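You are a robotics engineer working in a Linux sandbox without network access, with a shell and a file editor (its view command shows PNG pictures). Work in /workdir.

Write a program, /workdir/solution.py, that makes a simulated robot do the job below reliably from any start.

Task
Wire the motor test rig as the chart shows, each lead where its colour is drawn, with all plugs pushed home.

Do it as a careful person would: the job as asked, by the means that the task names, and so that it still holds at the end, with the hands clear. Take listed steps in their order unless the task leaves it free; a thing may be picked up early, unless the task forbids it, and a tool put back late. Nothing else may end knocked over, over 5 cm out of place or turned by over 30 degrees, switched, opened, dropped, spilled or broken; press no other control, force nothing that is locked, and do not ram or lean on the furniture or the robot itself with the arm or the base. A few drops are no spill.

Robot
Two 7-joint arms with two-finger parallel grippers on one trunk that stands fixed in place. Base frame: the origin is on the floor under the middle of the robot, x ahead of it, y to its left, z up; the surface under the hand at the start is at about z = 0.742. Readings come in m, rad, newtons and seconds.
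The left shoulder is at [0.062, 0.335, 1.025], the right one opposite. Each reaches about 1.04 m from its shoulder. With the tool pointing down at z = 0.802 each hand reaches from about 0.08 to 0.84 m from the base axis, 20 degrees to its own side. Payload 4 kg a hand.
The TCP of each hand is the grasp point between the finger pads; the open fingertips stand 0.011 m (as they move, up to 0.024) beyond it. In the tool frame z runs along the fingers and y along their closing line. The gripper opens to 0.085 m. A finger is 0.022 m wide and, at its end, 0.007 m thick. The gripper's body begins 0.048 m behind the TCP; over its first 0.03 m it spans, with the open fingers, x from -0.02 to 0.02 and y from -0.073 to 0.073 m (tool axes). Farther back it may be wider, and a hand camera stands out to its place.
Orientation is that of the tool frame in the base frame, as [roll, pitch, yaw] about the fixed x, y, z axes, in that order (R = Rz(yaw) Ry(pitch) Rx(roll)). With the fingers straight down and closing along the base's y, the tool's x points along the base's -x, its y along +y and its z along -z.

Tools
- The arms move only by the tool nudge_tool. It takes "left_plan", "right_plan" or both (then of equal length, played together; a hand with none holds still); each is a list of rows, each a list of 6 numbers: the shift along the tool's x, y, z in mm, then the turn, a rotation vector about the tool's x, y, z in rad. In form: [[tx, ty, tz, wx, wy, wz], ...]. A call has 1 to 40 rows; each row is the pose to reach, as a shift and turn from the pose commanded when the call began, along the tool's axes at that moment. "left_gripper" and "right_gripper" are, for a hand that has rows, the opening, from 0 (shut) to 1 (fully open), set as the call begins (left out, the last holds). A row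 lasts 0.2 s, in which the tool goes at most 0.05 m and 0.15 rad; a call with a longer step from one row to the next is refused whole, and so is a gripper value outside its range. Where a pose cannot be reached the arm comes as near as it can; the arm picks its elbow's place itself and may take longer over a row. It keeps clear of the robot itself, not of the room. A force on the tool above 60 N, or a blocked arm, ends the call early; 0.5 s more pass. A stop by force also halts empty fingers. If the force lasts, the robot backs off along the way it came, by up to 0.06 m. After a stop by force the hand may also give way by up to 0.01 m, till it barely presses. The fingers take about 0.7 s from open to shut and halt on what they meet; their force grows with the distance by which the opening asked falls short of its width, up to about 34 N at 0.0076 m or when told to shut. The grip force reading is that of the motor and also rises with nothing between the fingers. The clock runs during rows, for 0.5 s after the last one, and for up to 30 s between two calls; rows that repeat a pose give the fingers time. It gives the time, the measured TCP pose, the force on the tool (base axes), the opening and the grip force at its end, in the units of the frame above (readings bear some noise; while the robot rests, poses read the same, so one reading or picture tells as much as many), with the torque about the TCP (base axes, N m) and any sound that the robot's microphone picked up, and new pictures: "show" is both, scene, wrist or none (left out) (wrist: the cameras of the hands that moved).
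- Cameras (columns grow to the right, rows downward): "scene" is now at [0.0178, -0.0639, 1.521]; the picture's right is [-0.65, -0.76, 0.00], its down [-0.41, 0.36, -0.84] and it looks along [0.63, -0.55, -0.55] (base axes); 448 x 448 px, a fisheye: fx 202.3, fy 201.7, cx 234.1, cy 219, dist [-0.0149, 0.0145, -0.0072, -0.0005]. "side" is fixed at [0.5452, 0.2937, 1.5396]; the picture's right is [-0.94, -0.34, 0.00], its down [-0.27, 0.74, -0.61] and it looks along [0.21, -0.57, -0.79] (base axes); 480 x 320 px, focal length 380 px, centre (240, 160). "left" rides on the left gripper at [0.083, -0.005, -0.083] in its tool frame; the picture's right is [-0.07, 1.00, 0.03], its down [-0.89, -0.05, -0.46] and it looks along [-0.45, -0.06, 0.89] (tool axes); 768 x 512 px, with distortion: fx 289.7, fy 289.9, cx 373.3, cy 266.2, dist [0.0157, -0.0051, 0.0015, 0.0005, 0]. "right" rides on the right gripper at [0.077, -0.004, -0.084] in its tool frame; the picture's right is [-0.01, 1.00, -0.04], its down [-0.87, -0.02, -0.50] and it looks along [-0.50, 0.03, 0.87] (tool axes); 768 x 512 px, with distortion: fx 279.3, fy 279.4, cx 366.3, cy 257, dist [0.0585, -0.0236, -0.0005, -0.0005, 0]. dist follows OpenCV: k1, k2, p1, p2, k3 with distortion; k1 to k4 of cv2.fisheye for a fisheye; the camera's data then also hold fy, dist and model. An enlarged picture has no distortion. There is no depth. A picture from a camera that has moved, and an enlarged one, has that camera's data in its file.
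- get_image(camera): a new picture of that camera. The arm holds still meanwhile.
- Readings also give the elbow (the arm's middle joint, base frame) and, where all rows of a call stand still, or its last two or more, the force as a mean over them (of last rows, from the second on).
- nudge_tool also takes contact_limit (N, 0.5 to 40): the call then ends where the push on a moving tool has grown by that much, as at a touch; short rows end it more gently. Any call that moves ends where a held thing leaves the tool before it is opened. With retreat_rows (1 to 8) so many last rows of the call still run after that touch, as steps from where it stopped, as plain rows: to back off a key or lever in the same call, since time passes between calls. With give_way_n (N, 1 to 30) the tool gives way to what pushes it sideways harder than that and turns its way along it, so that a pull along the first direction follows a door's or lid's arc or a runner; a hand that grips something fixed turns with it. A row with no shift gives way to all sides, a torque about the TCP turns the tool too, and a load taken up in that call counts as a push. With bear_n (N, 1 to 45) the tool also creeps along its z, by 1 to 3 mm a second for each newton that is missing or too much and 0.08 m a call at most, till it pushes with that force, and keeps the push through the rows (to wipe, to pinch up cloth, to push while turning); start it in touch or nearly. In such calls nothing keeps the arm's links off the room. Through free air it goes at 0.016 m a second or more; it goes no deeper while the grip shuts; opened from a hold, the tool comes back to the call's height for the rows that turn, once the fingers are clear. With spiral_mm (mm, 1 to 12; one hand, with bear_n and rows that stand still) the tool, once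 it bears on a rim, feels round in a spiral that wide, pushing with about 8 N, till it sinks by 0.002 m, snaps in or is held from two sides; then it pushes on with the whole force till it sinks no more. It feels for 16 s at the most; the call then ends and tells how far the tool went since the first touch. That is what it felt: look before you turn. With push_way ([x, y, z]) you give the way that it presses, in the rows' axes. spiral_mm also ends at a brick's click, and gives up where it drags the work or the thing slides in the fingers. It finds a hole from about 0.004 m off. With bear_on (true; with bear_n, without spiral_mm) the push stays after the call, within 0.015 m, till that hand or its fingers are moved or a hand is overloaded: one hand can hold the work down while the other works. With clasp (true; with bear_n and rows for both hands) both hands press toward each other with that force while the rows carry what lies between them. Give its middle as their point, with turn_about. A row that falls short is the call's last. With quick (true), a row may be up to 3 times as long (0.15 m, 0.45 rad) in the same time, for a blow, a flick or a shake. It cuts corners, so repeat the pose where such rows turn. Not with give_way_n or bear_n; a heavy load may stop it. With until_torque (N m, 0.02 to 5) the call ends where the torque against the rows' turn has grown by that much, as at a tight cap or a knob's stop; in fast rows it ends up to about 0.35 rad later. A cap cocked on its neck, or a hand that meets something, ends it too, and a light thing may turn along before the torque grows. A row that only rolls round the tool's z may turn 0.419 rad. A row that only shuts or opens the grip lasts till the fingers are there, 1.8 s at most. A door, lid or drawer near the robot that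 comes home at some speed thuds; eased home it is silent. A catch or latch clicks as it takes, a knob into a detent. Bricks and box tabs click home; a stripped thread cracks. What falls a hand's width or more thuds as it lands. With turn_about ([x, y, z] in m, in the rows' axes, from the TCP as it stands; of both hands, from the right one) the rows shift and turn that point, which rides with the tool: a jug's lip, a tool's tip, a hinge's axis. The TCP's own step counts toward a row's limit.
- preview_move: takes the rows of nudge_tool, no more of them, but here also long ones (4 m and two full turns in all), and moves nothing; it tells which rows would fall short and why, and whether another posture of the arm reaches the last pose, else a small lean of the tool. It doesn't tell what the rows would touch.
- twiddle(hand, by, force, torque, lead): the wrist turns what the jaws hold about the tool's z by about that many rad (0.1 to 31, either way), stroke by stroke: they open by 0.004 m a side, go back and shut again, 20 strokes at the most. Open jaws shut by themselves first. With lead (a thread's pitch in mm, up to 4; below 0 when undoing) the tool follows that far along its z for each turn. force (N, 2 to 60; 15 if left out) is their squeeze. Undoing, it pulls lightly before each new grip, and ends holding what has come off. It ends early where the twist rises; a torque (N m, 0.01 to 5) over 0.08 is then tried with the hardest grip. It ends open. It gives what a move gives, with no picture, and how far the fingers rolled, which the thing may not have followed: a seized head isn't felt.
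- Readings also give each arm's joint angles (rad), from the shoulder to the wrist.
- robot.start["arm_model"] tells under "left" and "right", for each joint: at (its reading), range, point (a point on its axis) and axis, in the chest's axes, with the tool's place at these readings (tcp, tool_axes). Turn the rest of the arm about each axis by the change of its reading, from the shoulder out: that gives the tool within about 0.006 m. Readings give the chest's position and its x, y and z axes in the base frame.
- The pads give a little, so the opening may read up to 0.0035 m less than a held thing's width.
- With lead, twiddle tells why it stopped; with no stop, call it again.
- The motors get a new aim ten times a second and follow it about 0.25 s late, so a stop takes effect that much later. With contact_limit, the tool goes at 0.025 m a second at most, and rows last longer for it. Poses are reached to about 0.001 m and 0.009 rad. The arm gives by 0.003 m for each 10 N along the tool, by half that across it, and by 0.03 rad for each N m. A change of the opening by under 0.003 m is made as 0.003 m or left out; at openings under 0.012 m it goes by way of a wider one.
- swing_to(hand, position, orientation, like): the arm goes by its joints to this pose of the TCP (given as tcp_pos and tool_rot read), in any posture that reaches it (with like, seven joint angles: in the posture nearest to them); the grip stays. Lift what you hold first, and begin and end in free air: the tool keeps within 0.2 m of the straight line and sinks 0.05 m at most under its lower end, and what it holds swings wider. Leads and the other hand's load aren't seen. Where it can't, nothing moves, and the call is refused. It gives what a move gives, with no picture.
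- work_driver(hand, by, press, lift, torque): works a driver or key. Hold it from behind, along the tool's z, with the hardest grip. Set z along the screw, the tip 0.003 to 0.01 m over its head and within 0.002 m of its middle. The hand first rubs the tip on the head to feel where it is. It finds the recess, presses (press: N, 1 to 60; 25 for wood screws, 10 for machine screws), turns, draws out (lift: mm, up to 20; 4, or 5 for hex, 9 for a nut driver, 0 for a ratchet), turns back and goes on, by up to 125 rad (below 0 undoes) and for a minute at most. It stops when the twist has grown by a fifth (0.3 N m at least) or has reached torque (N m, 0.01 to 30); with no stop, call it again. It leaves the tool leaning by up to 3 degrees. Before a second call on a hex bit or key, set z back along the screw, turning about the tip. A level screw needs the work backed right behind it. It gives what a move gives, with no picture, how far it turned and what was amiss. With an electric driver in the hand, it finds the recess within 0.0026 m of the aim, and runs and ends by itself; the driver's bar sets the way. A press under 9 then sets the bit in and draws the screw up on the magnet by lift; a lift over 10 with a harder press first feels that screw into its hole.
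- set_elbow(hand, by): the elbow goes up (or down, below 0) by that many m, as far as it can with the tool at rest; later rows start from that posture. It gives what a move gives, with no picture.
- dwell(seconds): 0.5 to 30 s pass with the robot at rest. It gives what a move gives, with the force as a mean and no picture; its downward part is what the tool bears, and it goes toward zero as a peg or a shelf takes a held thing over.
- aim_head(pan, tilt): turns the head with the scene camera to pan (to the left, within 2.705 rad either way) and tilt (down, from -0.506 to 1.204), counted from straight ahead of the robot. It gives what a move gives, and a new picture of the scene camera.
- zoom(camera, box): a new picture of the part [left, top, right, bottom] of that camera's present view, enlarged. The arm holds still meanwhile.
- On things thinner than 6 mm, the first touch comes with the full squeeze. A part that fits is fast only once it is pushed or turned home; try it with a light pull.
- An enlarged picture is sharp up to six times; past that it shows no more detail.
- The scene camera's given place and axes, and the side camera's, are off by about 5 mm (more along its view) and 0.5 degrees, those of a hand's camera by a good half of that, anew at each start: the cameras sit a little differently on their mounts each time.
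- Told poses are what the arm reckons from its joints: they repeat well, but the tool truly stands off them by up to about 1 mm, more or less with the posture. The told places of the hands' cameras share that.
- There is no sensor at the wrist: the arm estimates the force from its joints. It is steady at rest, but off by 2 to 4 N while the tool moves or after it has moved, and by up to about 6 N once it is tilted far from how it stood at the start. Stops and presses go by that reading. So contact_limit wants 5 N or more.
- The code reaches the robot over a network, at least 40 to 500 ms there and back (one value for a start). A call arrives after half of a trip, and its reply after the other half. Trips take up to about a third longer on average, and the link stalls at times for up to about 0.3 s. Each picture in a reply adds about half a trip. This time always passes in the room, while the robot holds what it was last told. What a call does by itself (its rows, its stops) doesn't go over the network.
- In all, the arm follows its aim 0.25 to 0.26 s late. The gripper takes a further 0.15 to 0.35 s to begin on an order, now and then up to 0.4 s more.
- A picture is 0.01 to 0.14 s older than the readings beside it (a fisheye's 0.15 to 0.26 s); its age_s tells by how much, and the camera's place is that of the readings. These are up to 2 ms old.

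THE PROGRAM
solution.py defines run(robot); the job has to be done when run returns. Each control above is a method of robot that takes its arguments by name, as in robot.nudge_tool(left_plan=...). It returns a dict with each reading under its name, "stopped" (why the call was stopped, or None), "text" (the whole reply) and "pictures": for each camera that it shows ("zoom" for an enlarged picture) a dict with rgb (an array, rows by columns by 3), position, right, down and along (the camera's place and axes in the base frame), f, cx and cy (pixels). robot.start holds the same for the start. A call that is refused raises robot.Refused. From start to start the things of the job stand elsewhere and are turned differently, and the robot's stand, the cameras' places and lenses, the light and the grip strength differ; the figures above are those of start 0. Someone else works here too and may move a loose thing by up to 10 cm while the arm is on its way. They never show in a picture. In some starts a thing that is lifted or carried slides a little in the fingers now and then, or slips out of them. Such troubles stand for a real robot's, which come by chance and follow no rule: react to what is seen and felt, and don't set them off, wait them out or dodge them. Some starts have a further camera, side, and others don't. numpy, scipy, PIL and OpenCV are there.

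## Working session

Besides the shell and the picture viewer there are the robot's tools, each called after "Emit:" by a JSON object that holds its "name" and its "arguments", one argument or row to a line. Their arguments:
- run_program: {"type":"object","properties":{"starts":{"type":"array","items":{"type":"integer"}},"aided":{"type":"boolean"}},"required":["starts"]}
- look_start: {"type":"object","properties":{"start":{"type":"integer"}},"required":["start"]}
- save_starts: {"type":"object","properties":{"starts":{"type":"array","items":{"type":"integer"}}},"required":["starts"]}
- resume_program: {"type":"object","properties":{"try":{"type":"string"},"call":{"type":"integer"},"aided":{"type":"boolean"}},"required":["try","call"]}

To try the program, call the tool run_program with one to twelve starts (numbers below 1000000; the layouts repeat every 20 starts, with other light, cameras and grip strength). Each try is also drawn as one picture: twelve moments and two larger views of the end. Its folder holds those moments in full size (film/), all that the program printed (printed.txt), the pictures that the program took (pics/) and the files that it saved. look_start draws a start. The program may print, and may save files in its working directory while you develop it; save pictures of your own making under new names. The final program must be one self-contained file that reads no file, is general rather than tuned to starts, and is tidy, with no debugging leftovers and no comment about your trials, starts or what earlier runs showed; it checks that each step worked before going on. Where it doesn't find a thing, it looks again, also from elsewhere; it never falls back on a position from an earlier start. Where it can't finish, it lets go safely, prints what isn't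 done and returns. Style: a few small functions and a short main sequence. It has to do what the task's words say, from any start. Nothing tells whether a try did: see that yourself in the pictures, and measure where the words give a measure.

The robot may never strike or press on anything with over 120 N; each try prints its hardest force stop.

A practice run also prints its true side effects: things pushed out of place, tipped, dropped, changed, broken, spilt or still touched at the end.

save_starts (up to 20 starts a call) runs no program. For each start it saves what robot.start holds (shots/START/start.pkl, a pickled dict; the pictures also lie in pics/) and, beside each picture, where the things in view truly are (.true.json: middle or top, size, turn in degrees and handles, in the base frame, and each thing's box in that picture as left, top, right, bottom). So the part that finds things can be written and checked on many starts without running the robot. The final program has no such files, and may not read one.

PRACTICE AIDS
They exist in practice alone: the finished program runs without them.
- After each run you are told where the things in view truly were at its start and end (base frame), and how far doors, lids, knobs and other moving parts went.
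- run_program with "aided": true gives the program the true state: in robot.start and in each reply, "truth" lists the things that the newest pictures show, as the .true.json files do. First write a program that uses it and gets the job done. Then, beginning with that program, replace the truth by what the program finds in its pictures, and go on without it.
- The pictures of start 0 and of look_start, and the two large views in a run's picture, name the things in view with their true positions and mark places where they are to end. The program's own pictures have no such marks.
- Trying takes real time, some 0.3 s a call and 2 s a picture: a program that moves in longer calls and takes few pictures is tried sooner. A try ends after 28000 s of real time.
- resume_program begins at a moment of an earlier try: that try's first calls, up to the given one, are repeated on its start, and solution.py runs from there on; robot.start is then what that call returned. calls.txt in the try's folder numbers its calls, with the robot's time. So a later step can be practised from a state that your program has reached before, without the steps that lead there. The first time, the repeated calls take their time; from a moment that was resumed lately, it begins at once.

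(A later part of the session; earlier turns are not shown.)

```bash
cd /workdir; cat dev/src/40_rig.py dev/src/50_plugs.py dev/src/55_looking.py
```

```text
# ---------------------------------------------------------------- finding the rig

def tints(rgb):
    """Colours with most of their brightness taken out."""
    rgb = np.asarray(rgb, np.float32) + 20
    mean = rgb.mean(-1, keepdims=True)
    return rgb / mean + 0.1 * np.log(mean)


def match_modules(view, frames, background):
    """Seeks the row of coloured modules in the plane of each frame. Returns its likeliest pose and how well it fits."""
    spots = grid(-262.5, 263, -67.5, 83, TOP, 5)
    pattern = np.full(spots.shape, background)
    for left, right, colour in MODULES:
        pattern[(spots[..., 0] >= left) & (spots[..., 0] <= right) & (abs(spots[..., 1] - 10) < 55)] = colour
    found = []
    for frame in frames:
        area = carry(frame, grid(-900, 900, -400, 400, TOP, 5))
        fit = cv2.matchTemplate(tints(view.colours(area)), tints(pattern), cv2.TM_CCOEFF_NORMED)
        places = area[:fit.shape[0], :fit.shape[1]] - frame[:3, :3] @ spots[0, 0]
        fit[(np.linalg.norm((places - frame[:3, 3]) * [2, 1, 1], axis=-1) > 650) | ~view.shows(places, 20)] = -1
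        best = np.unravel_index(fit.argmax(), fit.shape)
        found.append((pose(places[best] - frame[:3, 3]) @ frame, fit[best]))
    return max(found, key=lambda item: item[1])


def find_rig(robot):
    """The rough pose of the rig in the base frame, from the head camera."""
    frames = pose([550, 0, ROUGH_TABLE_HEIGHT], np.outer(range(-170, -9, 2), Z))
    for least, tilt in ((0.65, 0.85), (0.45, 1)):
        for pan in (0, -0.6, 0.6):
            rig, fit = match_modules(head_view(robot, pan, tilt, 0.72), frames, 140)
            if fit > least:
                return rig
    raise Setback('the rig is not in sight')


def line_inks(view, drawing):
    """The shares of red, green and blue that the line drawn from each socket takes out of the paper."""
    strip = logs(view.colours(carry(drawing, grid(-280, 281, -62, -50, TOP, 1)))).mean(0)
    ink = np.maximum(median_filter(strip, (31, 1)) - strip, 1e-3)
    combs = [np.int_(280 + shift + scale * SOCKETS[:, :1] + np.arange(-4, 5))
             for shift in range(-16, 17, 2) for scale in np.arange(0.92, 1.1, 0.01)]
    comb = max(combs, key=lambda comb: np.sqrt(ink[comb].max((1, 2))).sum())
    return unit([line[line.max(1).argmax()] for line in ink[comb]])


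def read_chart(robot, rig):
    """The colour of the lead for each socket. The chart draws the modules to scale, with a line from each socket."""
    for aside, up in ((0, 130), (100, 180), (-100, 180), (0, 60)):
        x, y, z = carry(rig, [aside, 470, up])[0] - 1000 * robot.start['pictures']['scene']['position']
        view = head_view(robot, np.arctan2(y, x), np.arctan2(-z, np.hypot(x, y)), 0.29)
        frames = [view.camera @ pose(view.f / scale * Z, turn * Z) @ pose(turn=180 * X)
                  for scale in np.arange(0.39, 0.54, 0.02) for turn in range(-21, 13, 3)]
        drawing, fit = match_modules(view, frames, 225)
        likeness = line_inks(view, drawing) @ unit(INKS).T
        if fit > 0.5 and likeness.max(1).min() > 0.95 and (np.bincount(likeness.argmax(1)) == 2).all():
            return likeness.argmax(1)
    raise Setback('the chart could not be read')


def ring_strength(view, area):
    """How much each spot of a level grid of 0.5 mm looks like the middle of a socket's ring."""
    image = logs(view.colours(area))
    radius = np.hypot(*np.mgrid[-22:23, -22:23]) / 2
    bands = [np.clip(half + 0.25 - abs(radius - middle), 0, 0.5) for middle, half in ((3.4, 0.4), (5, 0.5), (7, 0.6), (8.8, 0.6))]
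    gap, inner, outer, beyond = (cv2.filter2D(image, -1, band / band.sum()) for band in bands)
    return np.sqrt(np.maximum(((inner - gap) * (outer - beyond)).sum(-1), 0))


def find_rings(view):
    """The sockets that a picture shows, each with the pixel of its middle."""
    patches = {i: socket + grid(-34, 34, -34, 34, 0, 0.5) for i, socket in enumerate(SOCKETS) if view.shows(socket, 40)}
    strengths = {i: ring_strength(view, patch) for i, patch in patches.items()}
    together = sum(cv2.dilate(np.sqrt(s), np.ones((9, 3))) for s in strengths.values()) + np.zeros((136, 136))
    row, column = np.unravel_index(together.argmax(), together.shape)
    near = np.hypot(*(np.indices(together.shape) - [[[row]], [[column]]])) < 12
    rings = []
    for i, strength in strengths.items():
        weight = np.maximum(strength * near - 0.7 * strength[near].max(), 0)
        if strength[near].max() > 0.2:
            rings.append((SOCKETS[i], view.pixels((patches[i] * weight[..., None]).sum((0, 1)) / weight.sum())))
    return rings


def adjust(arm, sightings):
    """Fits the rig's pose and the camera's seat to the rings seen. Returns their misses in mm."""
    start = arm.rig

    def misses(x):
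        arm.rig, arm.mount = start @ pose(x[:3], x[3] * Z), pose(x[4:7], x[7:])
        result = [x[4:7] / 10, x[7:]]
        for view, told, rings in sightings:
            view.camera = np.linalg.inv(arm.rig) @ told @ arm.mount
            result += [(view.pixels(socket) - pixel) * 250 / view.f for socket, pixel in rings]
        return np.concatenate(result)

    return abs(misses(least_squares(misses, np.zeros(10), loss='soft_l1', f_scale=0.4).x)[6:])


def calibrate(arm):
    """Looks at the sockets from several sides, to learn just where the rig stands and how the camera sits."""
    near = np.clip(carry(np.linalg.inv(arm.rig), arm.shoulder)[0, 0], -150, 150)
    sightings = []
    for x, way, up in ((-140, -Z, Y), (140, -Z, Y), (near, -X - Z, X), (near, 0.7 * Y - Z, X), (near, 0.6 * Y - Z, Y),
                       (near, X - Z, -X), (near, 0.3 * Y - Z, -X - Y)):
        with suppress(Setback):
            view = arm.look(np.array([x, 0, TOP]), way, 240, 95, up)
            sightings.append((view, arm.rig @ view.camera @ np.linalg.inv(arm.mount), find_rings(view)))
            misses = adjust(arm, sightings)
    if len(sightings) < 3 or len(misses) < 24 or np.median(misses) > 0.7:
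        raise Setback('the sockets were not made out')
    mat = arm.look(np.array([near, 210, 0]), 0.3 * Y - Z, 280, 110)
    arm.grey = np.median(mat.colours(grid(near - 150, near + 150, 140, 280, 0, 5)), (0, 1))


# ---------------------------------------------------------------- finding plugs

Plug = namedtuple('Plug', 'pose colour fit')
# What counts for each part of a plug's outline: an edge along it, the colour within, the colour without, a bias.
STROKE_WEIGHTS = np.float32([
    [(1.3, 0.8, 0.2, -0.7), (2, 2.5, -1.6, -1.2), (2.2, 2.7, -1, 0.2), (1.4, -1.1, 0.8, -0.6), (-0.3, 0, -0.3, -1)],   # black
    [(1.4, 1, -0.1, -0.6), (1.5, 1.6, -2.4, -1), (2.1, 2.1, -2, 0), (1.4, -0.7, 0.2, -0.3), (-0.4, 0.3, 0, -1)]])    # others


def colour_masks(rgb, grey, reach):
    """How much each pixel has each of the leads' colours. Black is what is darker than its surroundings within reach."""
    curves = np.dstack([np.interp(range(256), (0, level, 255), (0, 1, 255 / grey.mean())) for level in grey])
    hue, saturation, value = cv2.split(cv2.cvtColor(cv2.LUT(rgb, np.float32(curves)), cv2.COLOR_RGB2HSV))
    vivid = ramp(saturation * value / np.sqrt(value + 0.1), 0.17, 0.3)
    hue = (hue + 60) % 360 - 60
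    masks = [vivid * ramp(hue, *HUES[name][:2]) * ramp(hue, *HUES[name][:1:-1]) for name in COLOURS[1:]]
    around = cv2.morphologyEx(value.clip(0.2, 1.1), cv2.MORPH_CLOSE, np.ones((2 * int(reach) + 1,) * 2))
    return np.float32([(1 - vivid) * ramp(value / around, 0.95, 0.4)] + masks)


def edge_field(rgb):
    """The sharp edges of a picture, as complex numbers whose angle is twice that of the edge."""
    detail = cv2.GaussianBlur(logs(rgb), None, 0.9) - cv2.GaussianBlur(logs(rgb), None, 5)
    down, right = np.gradient(detail, axis=(0, 1))
    field = ((down - 1j * right) ** 2).sum(-1)
    return field / (cv2.dilate(abs(field), np.ones((3, 3))) + 0.003)


def outline_strokes():
    """The strokes of a plug's outline: ends, radii, half size of the core, side, and what counts along it."""
    flank, end, sleeve, pin, inside = range(5)
    core = np.array([4.8, 4.8, 13.8])
    strokes = [((z * Z, (z + 13) * Z), (1.1, 1.1), core * (1 - Z), flank) for z in (-13, 0)]
    strokes += [((-4.8 * way, 4.8 * way), (1.1, 1.1), core * (1 - way), end) for way in (X, Y)]
    strokes += [((7.5 * X + SLEEVE * Z, 16 * X + SLEEVE * Z), (3.8, 2.9), 0 * core, sleeve),
                ((16 * Z, 31 * Z), (1.7, 1.7), 0 * core, pin), ((-12 * Z, 12 * Z), (2, 2), 0 * core, inside)]
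    return [np.float32(column) for column in zip(*[stroke + (side,) for stroke in strokes for side in (-1, 1)])]


class Matcher:
    """Tells how well plugs in given poses agree with one picture."""
    ends, radii, cores, parts, sides = outline_strokes()

    def __init__(self, view, grey, target):
        self.view = view
        self.scale = view.f / np.linalg.norm(target - view.camera[:3, 3])       # pixels to a mm
        self.masks = colour_masks(cv2.GaussianBlur(view.rgb, None, 0.7), grey, 12 * self.scale)
        self.edges = edge_field(view.rgb)
        self.blurred = {}

    def harmonics(self, blur):
        if blur not in self.blurred:
            both = np.dstack([self.edges, self.edges ** 2 / (abs(self.edges) + 1e-6)]).astype(np.complex64)
            sigma = blur * self.scale
            both = cv2.GaussianBlur(both.view(np.float32), None, sigma) * np.float32(np.hypot(1, sigma))
            self.blurred[blur] = both.view(np.complex64).reshape(-1, 2).T.copy()
        return self.blurred[blur]

    def index(self, at):
        height, width = self.edges.shape
        return (at.imag + 0.5).clip(0, height - 1).astype(int) * width + (at.real + 0.5).clip(0, width - 1).astype(int)

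    def fits(self, poses, colours, blur):
        sight = np.einsum('ni,nij->nj', poses[:, :3, 3] - self.view.camera[:3, 3], poses[:, :3, :3])
        out = unit(np.cross(self.ends[:, 1] - self.ends[:, 0], sight[:, None]) * self.sides[:, None])[:, :, None]
        rim = self.ends + np.sign(out) * self.cores[:, None] + out * self.radii[..., None]
        rim = self.view.pixels(carry(poses, rim.reshape(len(poses), -1, 3))).astype(np.float32).view(np.complex64)
        start, run = rim[:, ::2, 0], rim[:, 1::2, 0] - rim[:, ::2, 0]
        spots = start + run * np.float32([0.1, 0.37, 0.63, 0.9])[:, None, None]
        way = run / (abs(run) + 1e-6)
        twice, fourfold = self.harmonics(blur).take(self.index(spots), 1).mean(1)
        edge = np.minimum((twice * way.conj() ** 2 + fourfold * way.conj() ** 4).real / 2, 1)
        step = 1j * way * self.sides * np.float32((0.5 + blur) * self.scale)
        inner, outer = (self.masks.take(self.index(spots + side * step) + np.reshape(colours, (-1, 1)) * self.edges.size)
                        .mean(0) for side in (1, -1))
        weights = STROKE_WEIGHTS[np.minimum(colours, 1)][..., self.parts.astype(int), :]
        cues = np.stack([edge, inner, outer, 1 + 0 * edge], -1) * abs(run)[..., None] / self.scale / 170
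        return (weights * cues).sum((1, 2))


def nudged(poses, steps):
    """Poses shifted (three numbers), turned about the outer axes (three) and rolled about their own z (one)."""
    result = pose(turn=steps[..., 3:6]) @ poses @ pose(turn=steps[..., 6:] * Z)
    result[..., :3, 3] = poses[..., :3, 3] + steps[..., :3]
    return result


def refine(matchers, poses, colours, spread, blurs, count=40, doubt=lambda poses: 0):
    """Improves each pose by trying others round it (spread: mm and degrees). Also gives the fits."""
    rows = np.arange(len(poses))[:, None]
    colours = np.repeat(np.broadcast_to(colours, len(poses)), count)
    for blur in blurs:
        steps = RANDOM.normal(size=(len(poses), count, 7)) * spread * blur
        tries = nudged(poses[:, None], steps).reshape(-1, 4, 4)
        fits = sum((matcher.fits(tries, colours, blur) for matcher in matchers), -doubt(tries)).reshape(-1, count)
        poses = nudged(poses, steps[rows, np.argsort(-fits)[:, :count // 10]].mean(1))
    return poses, np.mean([matcher.fits(poses, colours[::count], 0.5) for matcher in matchers], 0)


def ways_round(poses, step):
    """The poses turned end for end and rolled in steps."""
    turns = np.array([pose(turn=flip * X) @ pose(turn=roll * Z) for flip in (0, 180) for roll in range(0, 360, step)])
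    return poses[..., None, :, :] @ turns


def fit_plug(matchers, rough):
    """The pose of a plug, in all six freedoms, from pictures taken from several sides."""
    shifts = pose(np.outer((-2, 3, 9, 17), Z))
    poses = ways_round(shifts @ rough.pose, 30).reshape(-1, 4, 4)
    for keep, blurs in ((16, (2, 1.5, 1.5)), (5, (1.2, 1, 1, 0.7)), (1, (0.7, 0.7, 0.5, 0.5, 0.5, 0.3, 0.3, 0.3))):
        poses, fits = refine(matchers, poses, rough.colour, (0.8, 0.8, 1.5, 5, 5, 3, 12), blurs, 30)
        best = np.argsort(-fits)[:keep]
        poses = poses[best]
    return Plug(poses[0], rough.colour, fits.max())


def patches(matcher, area):
    """Places and colours where a picture shows a patch that is wider than a cord; area is a grid of 1 mm."""
    at = matcher.view.pixels(area).astype(np.float32)
    found = []
    for mask in matcher.masks:
        mask = cv2.remap(mask, at, None, cv2.INTER_LINEAR)
        mask = cv2.blur(mask, (11, 11))
        found.append((mask > (0.45 if found else 0.2)) & (mask > cv2.erode(mask, np.ones((23, 23))) + 0.12))
    colours, rows, columns = np.nonzero((np.array(found) & matcher.view.shows(area, 10))[:, ::4, ::4])
    return area[4 * rows, 4 * columns], colours


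def best_variants(matcher, poses, colours, variants, blur):
    """For each pose the variant that fits best without its sleeve in the ground, and the fit."""
    tries = poses[:, None] @ variants
    fits = matcher.fits(tries.reshape(-1, 4, 4), np.repeat(colours, len(variants)), blur).reshape(len(poses), -1)
    fits -= tries[..., 2, 0] < -0.2
    return tries[range(len(poses)), fits.argmax(1)], fits.max(1)


def lying_plugs(matcher, area):
    """What looks like lying plugs in a picture from above, on a grid at the height of their middles."""
    places, colours = patches(matcher, area)
    level = pose(turn=np.arange(0, 180, 18)[:, None] * Z) @ facing(0 * Z, X, Z)
    poses, fits = best_variants(matcher, pose(places), colours, level, 2)
    for keep, blurs in ((70, [1.5]), (20, [1]), (8, [0.7, 0.5])):
        order = np.argsort(-fits)
        best = np.concatenate([order[colours[order] == colour][:keep * (1 if colour else 4)] for colour in range(5)])
        colours = colours[best]
        poses, fits = best_variants(matcher, poses[best], colours, ways_round(np.eye(4), 45), blurs[0])
        poses, fits = refine([matcher], poses, colours, (1, 1, 0, 0, 0, 4, 0), blurs, 20)
    return list(map(Plug, poses, colours, fits))


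def racked_plugs(matcher):
    """What looks like plugs that stand in the rack."""
    standing = [(facing(post + 15 * Z, -Z, Y), colour) for post in POSTS for colour in range(5)]
    poses, colours = map(np.array, zip(*standing))
    poses, fits = best_variants(matcher, poses, colours, pose(turn=np.outer(range(0, 360, 15), Z)), 1)
    poses, fits = refine([matcher], poses, colours, (1, 1, 1, 3, 3, 0, 6), (1.5, 1, 0.7, 0.5), 20)
    return [plug for plug in map(Plug, poses, colours, fits) if matcher.view.shows(plug.pose[:3, 3], 30)]


def resting_places(middle, half_width, half_depth):
    """A grid of 1 mm at the height of a lying plug's middle."""
    area = grid(middle[0] - half_width, middle[0] + half_width, middle[1] - half_depth, middle[1] + half_depth, 7, 1)
    area[(abs(area[..., 0]) < 250) & (area[..., 1] > FRONT) & (area[..., 1] < BACK), 2] += TOP
    return area


def distinct(plugs):
    """The best of each group of plugs that fill the same place."""
    kept = []
    for plug in sorted(plugs, key=lambda plug: -plug.fit):
        if all(apart(plug.pose, other.pose)[0] > (20 if plug.colour == other.colour else 10) for other in kept):
            kept.append(plug)
    return kept


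def survey(arm, again):
    """Everything on the bench that may be a plug, seen from above; when looking again, from somewhere else."""
    found = []
    for x, y in ((-240, 65), (-240, 235), (0, 235), (240, 235), (240, 65), (0, 65)):
        target = [x, y, 0] + again * RANDOM.uniform((-30, -50, 0), (30, 30, 0))
        way = again * RANDOM.uniform(-0.25, 0.25, 3) - Z - 0.12 * (y < 100) * Y
        with suppress(Setback):
            matcher = Matcher(arm.look(target, way, 300, 125), arm.grey, target)
            found += lying_plugs(matcher, resting_places(target, 160, 125)) + racked_plugs(matcher)
    return distinct(found)


def cord_points(matchers, middle):
    """Points near a place where all pictures show something thin in one of the leads' colours."""
    space = np.concatenate([middle * [1, 1, 0] + grid(-50, 50, -50, 50, z, 2) for z in np.arange(3, middle[2] + 30, 3)])
    agreed = np.ones((5,) + space.shape[:2])
    for matcher in matchers:
        at = matcher.view.pixels(space).astype(np.float32)
        for colour, mask in enumerate(matcher.masks):
            thin = cv2.morphologyEx(mask, cv2.MORPH_TOPHAT, np.ones((int(7 * matcher.scale),) * 2))
            agreed[colour] = np.minimum(agreed[colour], cv2.remap(thin, at, None, cv2.INTER_LINEAR))
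    return space[agreed.max(0) > 0.5]


def inspect(arm, rough):
    """Looks closely at a plug from three sides. Returns it, and points on the cords and plugs round it."""
    target = rough.pose[:3, 3]
    matchers = [Matcher(arm.look(target, way - Z, 250, 62), arm.grey, target)
                for way in (-0.35 * Y, 0.4 * X + 0.05 * Y, 0.05 * Y - 0.4 * X)]
    seen = distinct([plug for matcher in matchers for plug in lying_plugs(matcher, resting_places(target, 55, 50))])
    alike = [plug for plug in seen if plug.colour == rough.colour and plug.fit > 0.15][:2]
    plug = max((fit_plug(matchers, start) for start in distinct([rough] + alike)),
               key=lambda plug: plug.fit - apart(plug.pose, rough.pose)[0] / 150)
    others = [carry(other.pose, PLUG_POINTS) for other in seen if other.fit > 0.35 and apart(other.pose, plug.pose)[0] > 11]
    cords = cord_points(matchers, plug.pose[:3, 3])
    own = (abs(carry(np.linalg.inv(plug.pose), cords)) < [8, 8, 17]).all(1)
    return plug, np.concatenate([cords[~own]] + others)


def free_spot(arm, near):
    """A clear spot on the mat behind the rack, close to a place."""
    target = np.array([np.clip(near[0], -170, 170), 205, 0])
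    matcher = Matcher(arm.look(target, 0.1 * Y - Z, 280, 105), arm.grey, target)
    area = target + grid(-130, 130, -80, 90, 3, 2)
    taken = cv2.remap(matcher.masks.max(0), matcher.view.pixels(area).astype(np.float32), None, cv2.INTER_LINEAR)
    room = 2 * cv2.distanceTransform(np.pad(np.uint8(taken < 0.5), 1), cv2.DIST_L2, 5)[1:-1, 1:-1]
    worth = np.minimum(room, 45) - 0.06 * abs(area[..., 0] - near[0]) - 0.15 * abs(area[..., 1] - 185)
    return area.reshape(-1, 3)[(worth - 99 * (area[..., 1] < 165)).argmax()]


def cord_across(arm, socket):
    """The way to push a cord that lies across a socket, or None where the socket looks the same all round."""
    view = arm.look(SOCKETS[socket], -Z, 210, 30)
    spots = np.outer(np.arange(3, 10, 0.5), np.exp(1j * np.radians(range(0, 360, 5))))
    colours = logs(view.colours(SOCKETS[socket] + np.dstack([spots.real, spots.imag, 0 * spots.real])))
    usual = np.median(colours, 1, keepdims=True)
    window = np.ones((7, 1))
    odd = spots[np.maximum(colours - cv2.dilate(usual, window), cv2.erode(usual, window) - colours).max(2) > 0.4]
    if len(odd) < 25:
        return None
    way = np.sqrt(-((odd - odd.mean()) ** 2).sum())
    return unit([way.real, way.imag, 0]) * np.sign(((odd.mean() + 8j) / way).real)
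```

```bash
cd /workdir; cat dev/src/60_plan.py dev/src/70_hands.py dev/src/80_job.py; cat dev/dbg.py
```

```text
# ---------------------------------------------------------------- planning

# tool: the pose to grip in; held: the plug's pose in the tool's frame; square: the pads lie flat on its body.
Grasp = namedtuple('Grasp', 'cost tool held opening square')
# socket and seated (the plug's pose in it) are None where the plug has to be laid out afresh first.
Plan = namedtuple('Plan', 'cost grasp socket seated')
COST = attrgetter('cost')
PLAY = 8        # how much wider than what they take the fingers open


def random_grips(plug_pose, count):
    """Poses of the fingertips' middle at random points of a plug, and whether each closes square to the body."""
    square = RANDOM.random(count) < 0.4
    sides = plug_pose[:3, :2].T[np.hypot(*plug_pose[:2, :2]) > 0.62]
    line = np.where(square[:, None], RANDOM.choice(np.r_[sides, -sides], count), unit(RANDOM.normal(size=(count, 3)) * [1, 1, 0]))
    skeleton = np.r_[np.outer(range(-12, 30, 3), Z), np.outer(range(11, 17), X) + SLEEVE * Z]
    frames = pose(carry(plug_pose, np.where(square[:, None], -11 * Z, RANDOM.choice(skeleton, count))))
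    down = unit(np.cross(line, np.cross(line, Z)))
    frames[:, :3, :3] = np.stack([np.cross(line, down), line, down], 2)
    aside, depth, lean = RANDOM.uniform((-10, 2, -62), (10, 14, 62), (count, 3)).T
    near_upright = np.where(square, 1, RANDOM.uniform(0.2, 0.8, count))
    return frames @ pose(turn=np.outer(lean * near_upright, Y)) @ pose(np.outer(aside, X) + np.outer(depth * near_upright, Z)), square


def close_on(plug_pose, grips):
    """For each grip: where the plug's middle lies between the pads, its width there, and how poorly it is held."""
    x, y, z = np.moveaxis(carry(np.float32(np.linalg.inv(grips) @ plug_pose), np.float32(PLUG_POINTS)), -1, 0)
    within = np.minimum(11 - abs(x), -z)
    reach, touch, firm = [], [], []
    for side in (y, -y):
        reach.append(side.max(1, where=within > -2, initial=0))
        touching = ramp(side - reach[-1][:, None], -2.5, 0) * ramp(within, -1, 2) + 1e-9
        touch.append(((x + 1j * z) * touching).sum(1) / touching.sum(1))
        firm.append(touching.sum(1))
    width = reach[0] + reach[1]
    poor = 2 * abs(touch[0] - touch[1]) / (width + 4) + 2.5 / np.sqrt(1 + np.minimum(*firm)) + 8 / (ramp(within, 0, 3).sum(1) + 0.1)
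    return (reach[0] - reach[1]) / 2, width, poor


def random_grasps(terrain, plug_pose, clutter, count=2000):
    """Those of many random grasps of a plug that keep off the rig; they cost more the more clutter they would catch."""
    grips, square = random_grips(plug_pose, count)
    tilt = RANDOM.uniform(-25, 25, count) * RANDOM.random(count) ** 2 * (plug_pose[2, 2] > -0.8)
    play, gaps = RANDOM.uniform(4, PLAY + 4, count).clip(5, PLAY), np.full(count, np.inf)
    for _ in range(2):      # the second time lifted off the ground
        grips = pose(np.outer((1.2 - gaps).clip(0, 15), Z)) @ grips
        middle, width, cost = close_on(plug_pose, grips)
        grips, back, opening = grips @ pose(np.outer(middle, Y)), pose(np.outer(-fingertip(width), Z)), width + play
        tools = nudged(grips, np.c_[np.zeros((count, 3)), tilt[:, None] * np.cross(grips[:, :3, 1], Z), 0 * tilt]) @ back
        gaps = terrain.finger_gaps(tools, opening, 1)
    cost = cost + (tilt / 18) ** 2 + 0.4 * (PLAY - play)
    clear = np.flatnonzero((gaps > 0.9) & (cost < 7) & (opening < 65))
    cost[clear] += sum(0.5 * (terrain.finger_gaps(tools[clear], opening[clear], margin) < -3) for margin in (3, 5))
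    x, y, z = np.moveaxis(carry(np.linalg.inv(tools[clear]), RANDOM.permutation(clutter)[:400]), -1, 0)
    caught = (abs(x) < 12) & (abs(abs(y) - width[clear, None] / 2 - 8) < 7) & (z < fingertip(0) + 1)
    cost[clear] += 4 - 4 * np.exp(-caught.sum(1) * max(len(clutter) / 400, 1) / 50)
    held, square = np.linalg.inv(grips @ back) @ plug_pose, square & (abs(width - 12) < 0.3)
    return [Grasp(cost[i], tools[i], held[i], opening[i], square[i]) for i in clear]


def grasps(terrain, plug_pose, clutter):
    """The best grasps of a plug, one for each way to turn the hand."""
    found = {}
    for grasp in sorted(sum((random_grasps(terrain, plug_pose, clutter) for _ in range(8)), []), key=COST):
        kind = (grasp.square, *np.round(grasp.held[0, :3] * (4 if grasp.square else 1.5)), *np.round(5 * grasp.tool[:2, 2]))
        if kind not in found and terrain.room(grasp.tool) > 5:
            found[kind] = grasp
    return list(found.values())


def reach_cost(arm, tool):
    """How awkward it is for an arm to come down to a pose; infinite if it can't."""
    return max(arm.postures(pose(height * Z) @ tool)[1].min(initial=np.inf) for height in (0, 60))


def insertions(arm, grasp, sockets):
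    """The ways to put a plug that is held by its body straight into a socket.

    Best are those with the cord to the back and the camera looking down along the pin.
    """
    slant = np.degrees(np.arctan2(grasp.held[0, 2], grasp.held[2, 2]))      # of the pin, toward the camera's side
    if not grasp.square or not -100 < slant < 60:
        return
    turns = np.arange(-180, 180, 10)
    for socket in sockets:
        seats = pose(SOCKETS[socket] + 15 * Z, np.outer(turns, Z)) @ facing(0 * Z, -Z, Y)
        tools = seats @ np.linalg.inv(grasp.held)
        room = arm.terrain.room(tools)
        costs = np.minimum((turns / 70) ** 2, 3) + np.interp(slant, (-66, -45, -20, -5, 10, 30), (0, 1, 1, 0, 0, 1.5))
        costs += (ramp(room, 30, 0) + (arm.terrain.finger_gaps(tools, 17, 3) < 3)) / 2
        for i in np.flatnonzero((arm.terrain.finger_gaps(tools, 15, 1) > 0) & (room > 3)):
            cost = costs[i] + 0.6 * reach_cost(arm, tools[i]) + apart(tools[i], grasp.tool)[0] / 300
            yield Plan(cost, grasp, socket, seats[i])


def best_plan(arm, candidates, sockets, detour):
    """The cheapest thing for an arm to do with a plug; laying it out afresh costs the detour."""
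    best = Plan(np.inf, None, None, None)
    for grasp in candidates:
        cost = 1.3 * grasp.cost + 0.4 * reach_cost(arm, grasp.tool)
        if cost + 0.5 < best.cost:
            plans = [plan._replace(cost=cost + plan.cost) for plan in insertions(arm, grasp, sockets)]
            best = min([best, Plan(cost + detour + 1 + grasp.tool[2, 2], grasp, None, None)] + plans, key=COST)
    return best


# ---------------------------------------------------------------- handling plugs

CARRY_HEIGHT = 125
SNAG = 14       # the pull (N) at which a carried lead counts as caught


def pick(arm, grasp):
    """Takes a plug and lifts it. Returns the pose that it should have in the hand."""
    arm.grip(grasp.opening)
    arm.travel(arm.above(grasp.tool, max(CARRY_HEIGHT, grasp.tool[2, 3] + 45)))
    arm.move(pose(30 * Z) @ grasp.tool)
    if arm.move(grasp.tool, step=4, contact_limit=8) and apart(arm.tool, grasp.tool)[0] > 4:
        raise Setback('something is in the way of the fingers')
    miss = difference(arm.tool, grasp.tool)[0] * [1, 0, 1]
    arm.grip(0)
    if arm.width < 1.5:
        raise Setback('the fingers closed on nothing')
    standing = (grasp.tool @ grasp.held)[2, 2] < -0.9
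    arm.move(pose(22 * Z) @ arm.aim, step=5, contact_limit=40 if standing else SNAG)
    return pose(miss) @ grasp.held


def see_in_hand(arm, held, colour):
    """The plug as the hand's camera sees it between the fingers, with its pose in the tool's frame."""
    view = arm.picture(carry(arm.tool @ held, 15 * Z)[0], 45)
    view.camera = np.linalg.inv(arm.tool) @ view.camera
    matcher = Matcher(view, arm.grey, held[:3, 3])

    def doubt(poses):
        shift, slant = (np.linalg.norm(poses[:, ::2, i] - held[::2, i], axis=1) for i in (3, 2))
        return 0.05 * np.log1p(shift ** 2 / 2 + (slant / 0.07) ** 2)

    starts = nudged(np.tile(held, (16, 1, 1)), RANDOM.normal(size=(16, 7)) * np.outer(range(16), (0.3, 0, 0.3, 0, 0.7, 0, 0)))
    poses, fits = refine([matcher], starts, colour, (1.5, 0.3, 1.5, 0, 4, 0, 0), (1.5, 1, 1, 0.7, 0.5, 0.3, 0.3, 0.2), 30, doubt)
    best = np.argmax(fits - doubt(poses))
    return Plug(poses[best], colour, fits[best])


def let_go(arm, play=PLAY):
    arm.grip(min(arm.width + play, FULL_OPENING))
    arm.move(pose(25 * Z) @ arm.aim, step=7)
    arm.grip(min(arm.width + 20, FULL_OPENING))
    arm.rise(CARRY_HEIGHT + 15)


def lay_down(arm, held, spot):
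    """Lays the held plug on a spot, so that its pin does not point at the robot. Returns its pose there."""
    inward = arm.inward(spot)
    tips = list(product((-11, 11), np.array([-0.5, 0.5]) * (arm.width + 22), [fingertip(arm.width)]))
    lowest = np.r_[carry(held, PLUG_POINTS), tips]
    choices = []
    for turn, lean in product(range(-180, 180, 20), range(0, 43, 7)):
        tool = pose(turn=lean * np.cross(Z, inward)) @ pose(turn=turn * Z) @ arm.tool
        tool[:3, 3] += np.r_[spot[:2] - (tool @ held)[:2, 3], 2 - carry(tool, lowest)[:, 2].min()]
        cost = abs(turn) / 120 + lean / 20 + 3 * max((tool @ held)[:3, 2] @ inward + 0.2, 0) + 0.5 * arm.posture(tool)[1]
        choices.append((cost + 99 * (arm.terrain.room(tool) < 8) + 0.2 * reach_cost(arm, tool), tool))
    cost, tool = min(choices, key=lambda choice: choice[0])
    if cost > 99:
        raise Setback('there is no way to lay the plug down')
    arm.travel(arm.above(tool, 85), contact_limit=SNAG)
    arm.move(tool, step=5, contact_limit=8)
    laid = arm.tool @ held
    let_go(arm)
    return laid


def insert(arm, plug, seated):
    """Puts the held plug into a socket as far as it goes freely, feeling for the hole if need be, and lets go."""
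    arm.travel(pose(60 * Z) @ seated @ np.linalg.inv(plug.pose), contact_limit=SNAG)
    for width in (3, 5):
        arm.move(pose(34 * Z) @ seated @ np.linalg.inv(plug.pose), step=5, contact_limit=SNAG)
        plug = see_in_hand(arm, plug.pose, plug.colour)
        tool = seated @ np.linalg.inv(plug.pose)
        if plug.fit < 0.15 or arm.terrain.room(tool) < -3:
            raise Setback('the plug has slipped')
        arm.move(pose(23 * Z) @ tool, step=4, contact_limit=8)
        arm.move(arm.aim @ np.linalg.inv(arm.tool) @ tool, step=1.5, contact_limit=7)
        if arm.tool[2, 3] - tool[2, 3] > 10:
            arm.play([arm.aim] * 3, bear_n=16, spiral_mm=width, push_way=(-arm.aim[2, :3]).tolist())
        if arm.tool[2, 3] - tool[2, 3] < 13:
            return let_go(arm, 5)
    raise Setback('the pin did not find the socket')


def point_at(arm, place):
    """Brings the shut fingers over a place, as upright as they reach. Returns the pose in which they would touch it."""
    inward = arm.inward(place)
    tools = [facing(place, -Z - lean * inward, -inward) @ pose(-fingertip(0) * Z) for lean in (0, 0.1, 0.2, 0.3, 0.45)]
    tool = next((tool for tool in tools if reach_cost(arm, tool) < np.inf), tools[-1])
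    arm.grip(0)
    arm.travel(arm.above(tool, CARRY_HEIGHT + 10))
    arm.move(pose(16 * Z) @ tool)
    return tool


def press(arm, place, force, rocking=0):
    """Presses on a place with the shut fingers. Returns how much higher it is than told, or None if nothing is there.

    The arm strays outward as it presses, so the fingers rock inward, by so many mm, to keep a pin from binding.
    """
    tool, inward = point_at(arm, place), arm.inward(place)
    height = None
    if arm.move(pose(-8 * Z) @ tool, step=3, contact_limit=8):
        phases = np.linspace(0, np.pi, 4 + 4 * rocking)[:, None]
        path = rocking * (np.sin(0.8 * phases) * inward + 0.3 * np.sin(5 * phases) * np.cross(inward, Z))
        arm.play(pose(path) @ arm.aim, bear_n=force, push_way=(-arm.aim[2, :3]).tolist())
        height = (place - carry(arm.tool, fingertip(0) * Z)[0]) @ arm.tool[:3, 2] - 5 * abs(arm.tool[:2, 2]).sum()
    arm.rise(CARRY_HEIGHT + 10)
    return height


def feel_height(arm):
    """Corrects the rig's height by touching its top beside the sockets that are nearest."""
    nearest = sorted(SOCKETS, key=lambda socket: np.linalg.norm(carry(arm.rig, socket) - arm.shoulder))
    heights = [press(arm, socket - 18 * Y, 10) for socket in nearest[0:3:2]]
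    arm.rig = arm.rig @ pose(min((height for height in heights if height and abs(height) < 4), default=0) * Z)


def clear_socket(arm, socket):
    """Pushes cords off a socket. Returns whether there were any."""
    for sweeps in range(3):
        way = cord_across(arm, socket)
        if way is None:
            return sweeps > 0
        way = way * (-1) ** (sweeps // 2) * [17, 21, 0]
        tool = point_at(arm, SOCKETS[socket] - way + Z)
        tool = pose((1 - arm.terrain.finger_gaps(tool, 0, 1)).clip(0, 6) * Z) @ tool
        arm.move(tool, step=4, contact_limit=8)
        arm.move(pose(2 * way) @ arm.aim, step=4, contact_limit=8)
        arm.rise(CARRY_HEIGHT + 10)
    return True


# ---------------------------------------------------------------- the job

class Job:
    """What is known of the work so far, and the arm that is at work."""

    def __init__(self, robot):
        self.robot, self.terrain = robot, Terrain()
        self.arms = [Arm(robot, side, self.terrain) for side in ('left', 'right')]
        self.arm = self.chart = None
        self.filled = set()         # sockets with their plug pushed home
        self.failures = []          # places where no plug could be taken
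        self.moves = np.zeros(5)    # how often plugs of each colour were laid out afresh

    def get_bearings(self):
        for arm in self.arms:
            arm.park()
        rig = find_rig(self.robot)
        self.chart = read_chart(self.robot, rig)
        for arm in self.arms:
            arm.rig = rig

    def nearest_arm(self, place):
        return min(self.arms, key=lambda arm: np.linalg.norm(carry(arm.rig, place) - arm.shoulder) - 90 * (arm is self.arm))

    def use(self, arm):
        """Sets an arm to work, with the other one out of its way."""
        if self.arm not in (None, arm):
            self.arm.park()
        self.arm = arm
        if arm.grey is None:
            calibrate(arm)
            feel_height(arm)
        return arm

    def open_sockets(self, colour):
        return [socket for socket in range(10) if self.chart[socket] == colour and socket not in self.filled]

    def promise(self, plug):
        """The fit of a plug, less for each failure at its place."""
        spoilt = np.reshape(self.failures + [SOCKETS[socket] for socket in self.filled] * 3, (-1, 3))
        return plug.fit - 0.12 * (np.linalg.norm((spoilt - plug.pose[:3, 3])[:, :2], axis=1) < 18).sum()

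    def urgency(self, plug):
        """Sure plugs go first; of those, the ones that would be dragged by their lead or covered by others."""
        far = ramp(np.linalg.norm(SOCKETS[self.chart == plug.colour] - plug.pose[:3, 3], axis=1).min(), 200, 500)
        return min(self.promise(plug), 0.4) + 0.3 * far + 0.07 * (plug.pose[1, 3] < 135)

    def loose_plugs(self, again):
        """The likeliest plugs for the open sockets, in the order to take them in."""
        seen = sorted(survey(self.use(self.nearest_arm(100 * Y)), again), key=self.promise, reverse=True)
        chosen = []
        for colour in range(5):
            wanted = len(self.open_sockets(colour))
            chosen += [plug for plug in seen if plug.colour == colour and plug.fit > 0.12][:wanted * (1 + again)]
        return sorted(chosen, key=self.urgency, reverse=True)

    def plan(self, rough):
        """Inspects a plug and plans what to do with it, changing arms if the other one does much better."""
        if self.arm.posture(self.arm.viewpoint(rough.pose[:3, 3], -Z - 0.6 * self.arm.inward(rough.pose[:3, 3]), 250, Y))[0] is None:
            self.use(self.nearest_arm(rough.pose[:3, 3]))
        for change in (5, np.inf):
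            plug, clutter = inspect(self.arm, rough)
            stands_in = set(np.flatnonzero(np.linalg.norm(SOCKETS + 20 * Z - plug.pose[:3, 3], axis=1) < 10))
            if plug.fit < 0.25 or stands_in & self.filled:
                raise Setback('no loose plug is there')
            candidates = grasps(self.terrain, plug.pose, clutter)
            sockets = [] if stands_in else self.open_sockets(plug.colour)
            plans = {arm: best_plan(arm, candidates, sockets, 4 + self.moves[plug.colour] / 2) for arm in self.arms}
            arm = min(plans, key=lambda arm: plans[arm].cost + (0 if arm is self.arm else change))
            if arm is self.arm and plans[arm].grasp:
                return plug, plans[arm]
            if change == np.inf or not plans[arm].grasp:
                raise Setback('the plug cannot be gripped where it lies')
            self.use(arm)
            rough = plug

    def handle(self, rough):
        """Puts a plug into its socket, or makes that easier and then returns the plug."""
        plug, plan = self.plan(rough)
        arm, spot = self.arm, None
        if plan.socket is None:
            spot = free_spot(arm, (SOCKETS[self.chart == plug.colour].mean(0) + plug.pose[:3, 3]) / 2)
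        elif clear_socket(arm, plan.socket):
            plug, plan = self.plan(plug)
            arm = self.arm
        held = pick(arm, plan.grasp)
        with suppress(Setback):
            arm.rise(CARRY_HEIGHT, contact_limit=SNAG)
            if plan.socket is not None and abs(arm.width - 11.5) < 2:
                seen = see_in_hand(arm, held, plug.colour)
                if seen.fit > 0.2:
                    insert(arm, seen, plan.seated)
                    return self.push_home(plan.socket)
        if not arm.holding:
            raise Setback('the plug has left the fingers')
        self.moves[plug.colour] += 1
        spot = np.array([np.clip(arm.tool[0, 3], -280, 280), 175, 0]) if spot is None else spot
        return plug._replace(pose=lay_down(arm, held, spot))

    def push_home(self, socket):
        """Presses a socket's plug home and notes whether it is. Returns the plug if it stays proud."""
        self.filled.discard(socket)
        for rocking in (3, 5, 4):
            proud = press(self.arm, SOCKETS[socket] + 30 * Z, 45, rocking)
            if proud is None or proud < 2:
                break
        if proud is not None and abs(proud) < 2:
            self.filled.add(socket)
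        self.terrain.chart(self.filled)
        if proud is not None and proud >= 2:
            return Plug(facing(SOCKETS[socket] + (15 + proud) * Z, -Z, Y), self.chart[socket], 1)

    def recover(self):
        """Frees the hand after a setback, putting down gently what it holds."""
        arm = self.arm
        with suppress(Setback):
            if arm.holding:
                drop = min(self.terrain.finger_gaps(arm.tool, arm.width + PLAY, 5), self.terrain.room(arm.tool))
                arm.move(pose(-max(drop - 6, 0) * Z) @ arm.aim, step=5, contact_limit=8)
                let_go(arm)
            arm.rise(CARRY_HEIGHT + 15)

    def wire(self, plugs):
        for plug in plugs:
            for _ in range(3):
                if plug is None or not self.open_sockets(plug.colour):
                    break
                try:
                    plug = self.handle(plug)
                except Setback:
                    self.failures.append(plug.pose[:3, 3])
                    self.recover()
                    break


def run(robot):
    job = Job(robot)
    job.get_bearings()
    for attempt in range(12):
        job.wire(job.loose_plugs(again=attempt > 0))
        if len(job.filled) == 10:
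            for socket in range(10):
                job.push_home(socket)
        if len(job.filled) == 10:
            break
    job.arm.park()
    print('filled', sorted(job.filled))


# ---- development wrapper
import pickle as _pk, time as _tm, traceback as _tb
np.set_printoptions(precision=1, suppress=True, linewidth=200)
_L = open('log.txt', 'w'); _D = open('ev.pkl', 'wb'); _S = dict(t=0, n=0, views=[], text='', truth=None)
def _log(*a): print(f"[{_S['n']} {_S['t']:.0f}s]", *a, file=_L, flush=True)
def _pack(v): return dict(png=cv2.imencode('.jpg', v.rgb, [1, 96])[1], f=v.f, centre=v.centre, camera=v.camera)
def _ev(kind, **k): _pk.dump(dict(kind=kind, n=_S['n'], views=[_pack(v) for v in _S['views']], **k), _D); _D.flush()
def _wrap(owner, name, after=None, clear=False):
    old = owner[name] if isinstance(owner, dict) else getattr(owner, name)
    def new(*a, **k):
        if clear: _S['views'] = []
        r = old(*a, **k)
        after(r, *a, **k)
        return r
    owner.__setitem__(name, new) if isinstance(owner, dict) else setattr(owner, name, new)
def _p(p): return f"{COLOURS[p.colour]} {p.fit:.2f} at {p.pose[:3,3]} pin {p.pose[:3,2]} sl {p.pose[:3,0]}"
def _slant(h): return round(np.degrees(np.arctan2(h[0, 2], h[2, 2])), 1)
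_G = globals()
_wrap(Arm, 'picture', lambda r, *a: _S['views'].append(r))
_wrap(Setback, '__init__', lambda r, s, m: _log('SETBACK', m, '<', ' '.join(f.name for f in _tb.extract_stack()[-9:-2] if f.name not in ('new',))))
_wrap(Arm, 'swing', lambda r, *a: _log('  swing'))
def _play(r, arm, tools, *a, **k):
    if r or 'bear_n' in k or 'out of reach' in _S['text']:
        _log('  play', {x: k[x] for x in k if x != 'push_way'}, (r or '').split('hand): ')[-1].split(';')[0].replace('the force on the tool changed by as much as was asked', 'TOUCH').replace('it sank and bears again, or is held from two sides', 'SANK')[:80], 'OUT' * ('out of reach' in _S['text']), 'at', arm.tool[:3, 3], 'd', arm.tool[:3, 3] - tools[-1][:3, 3], 'F', arm.force @ arm.rig[:3, :3], 'w', round(arm.width, 1))
_wrap(Arm, 'play', _play)
_wrap(_G, 'read_chart', lambda r, *a: _log('chart', r))
_wrap(_G, 'calibrate', lambda r, arm: (_log('calibrated', arm.side, arm.rig[:3, 3], arm.grey), _S.update(views=[]), _ev('cal', side=arm.side, rig=arm.rig, mount=arm.mount, grey=arm.grey)))
_wrap(Job, 'loose_plugs', lambda r, job, **k: (_log('SURVEY', ' | '.join(f'{COLOURS[p.colour]} {p.fit:.2f} {p.pose[:3,3].round().astype(int)}' for p in r)), _ev('survey', plugs=[tuple(p) for p in r], grey=job.arm.grey)), True)
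_wrap(_G, 'inspect', lambda r, arm, rough: (_log('INSPECT', arm.side, _p(r[0]), 'moved', round(apart(rough.pose, r[0].pose)[0])), _ev('inspect', plug=tuple(r[0]), rough=tuple(rough), clutter=np.float32(r[1]), grey=arm.grey)), True)
_wrap(Job, 'plan', lambda r, job, rough: (_log(f' plan {r[1].cost:.1f} grasp {r[1].grasp.cost:.1f} o{r[1].grasp.opening:.0f} sq{int(r[1].grasp.square)} slant', _slant(r[1].grasp.held), 'z', r[1].grasp.tool[:3, 2], 'socket', r[1].socket, None if r[1].socket is None else r[1].seated[:2, 0]), _S.update(views=[]), _ev('plan', grasp=tuple(r[1].grasp), socket=r[1].socket)))
_wrap(_G, 'pick', lambda r, arm, g: _log(' picked w', round(arm.width, 1), 'miss', (r - g.held)[:3, 3], 'F', arm.force))
_wrap(_G, 'see_in_hand', lambda r, arm, held, c: (_log(f' in hand {r.fit:.2f} d', (r.pose - held)[:3, 3], 'tip(plug axes)', ((carry(r.pose, TIP * Z) - carry(held, TIP * Z)) @ held[:3, :3])[0], 'slant', _slant(held), _slant(r.pose), 'w', round(arm.width, 1)), _ev('hand', plug=tuple(r), held=held, grey=arm.grey, tool=arm.tool)), True)
_wrap(_G, 'lay_down', lambda r, *a: _log(' laid', r[:3, 3], 'pin', r[:3, 2]))
_wrap(_G, 'press', lambda r, arm, s, *a: _log(' PRESS', abs(SOCKETS[:, 0] - s[0]).argmin() if s[1] == 0 else 'top', r if r is None else round(r, 1)))
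_wrap(_G, 'cord_across', lambda r, arm, s: (r is None or _log(' CORD across', s, r), _ev('socket', socket=s, way=r)), True)
_wrap(_G, 'feel_height', lambda r, arm: _ev('cal', side=arm.side, rig=arm.rig, mount=arm.mount, grey=arm.grey))
_wrap(Job, '__init__', lambda r, job, robot: _S.update(job=job))
class _R:
    def __init__(s, r): s._r = r
    def __getattr__(s, n):
        f = getattr(s._r, n)
        if n in ('start', 'Refused'): return f
        def call(**k):
            _S['n'] += 1
            if _S['t'] > _S.get('cap', 2200): raise TimeoutError
            r = f(**k); _S['t'] = r.get('time_s', _S['t']); _S['text'] = r.get('text', '')
            for l in _S['text'].split('\n'):
                if 'sound' in l.lower() or 'heard' in l.lower(): _log('  ', l[:100])
            return r
        return call
_run = run
def run(robot):
    t = _tm.time()
    try: _run(_R(robot))
    except TimeoutError: print('TIME', sorted(_S['job'].filled))
    except Exception: _log(_tb.format_exc()); print(_tb.format_exc()[-600:])
    _S['cap'] = 1e9
    with suppress(Exception):
        job = _S['job']; job.recover(); _S['views'] = []
        for x in (-130, 130): job.arm.look(np.array([x, 70, 30]), 0.5 * Y - Z, 400, 150)
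        _ev('end'); job.arm.park()
    _log('END real', round(_tm.time() - t), 'cpu', round(_tm.process_time())); print('sim', round(_S['t']), 'real', round(_tm.time() - t), 'cpu', round(_tm.process_time()))
```

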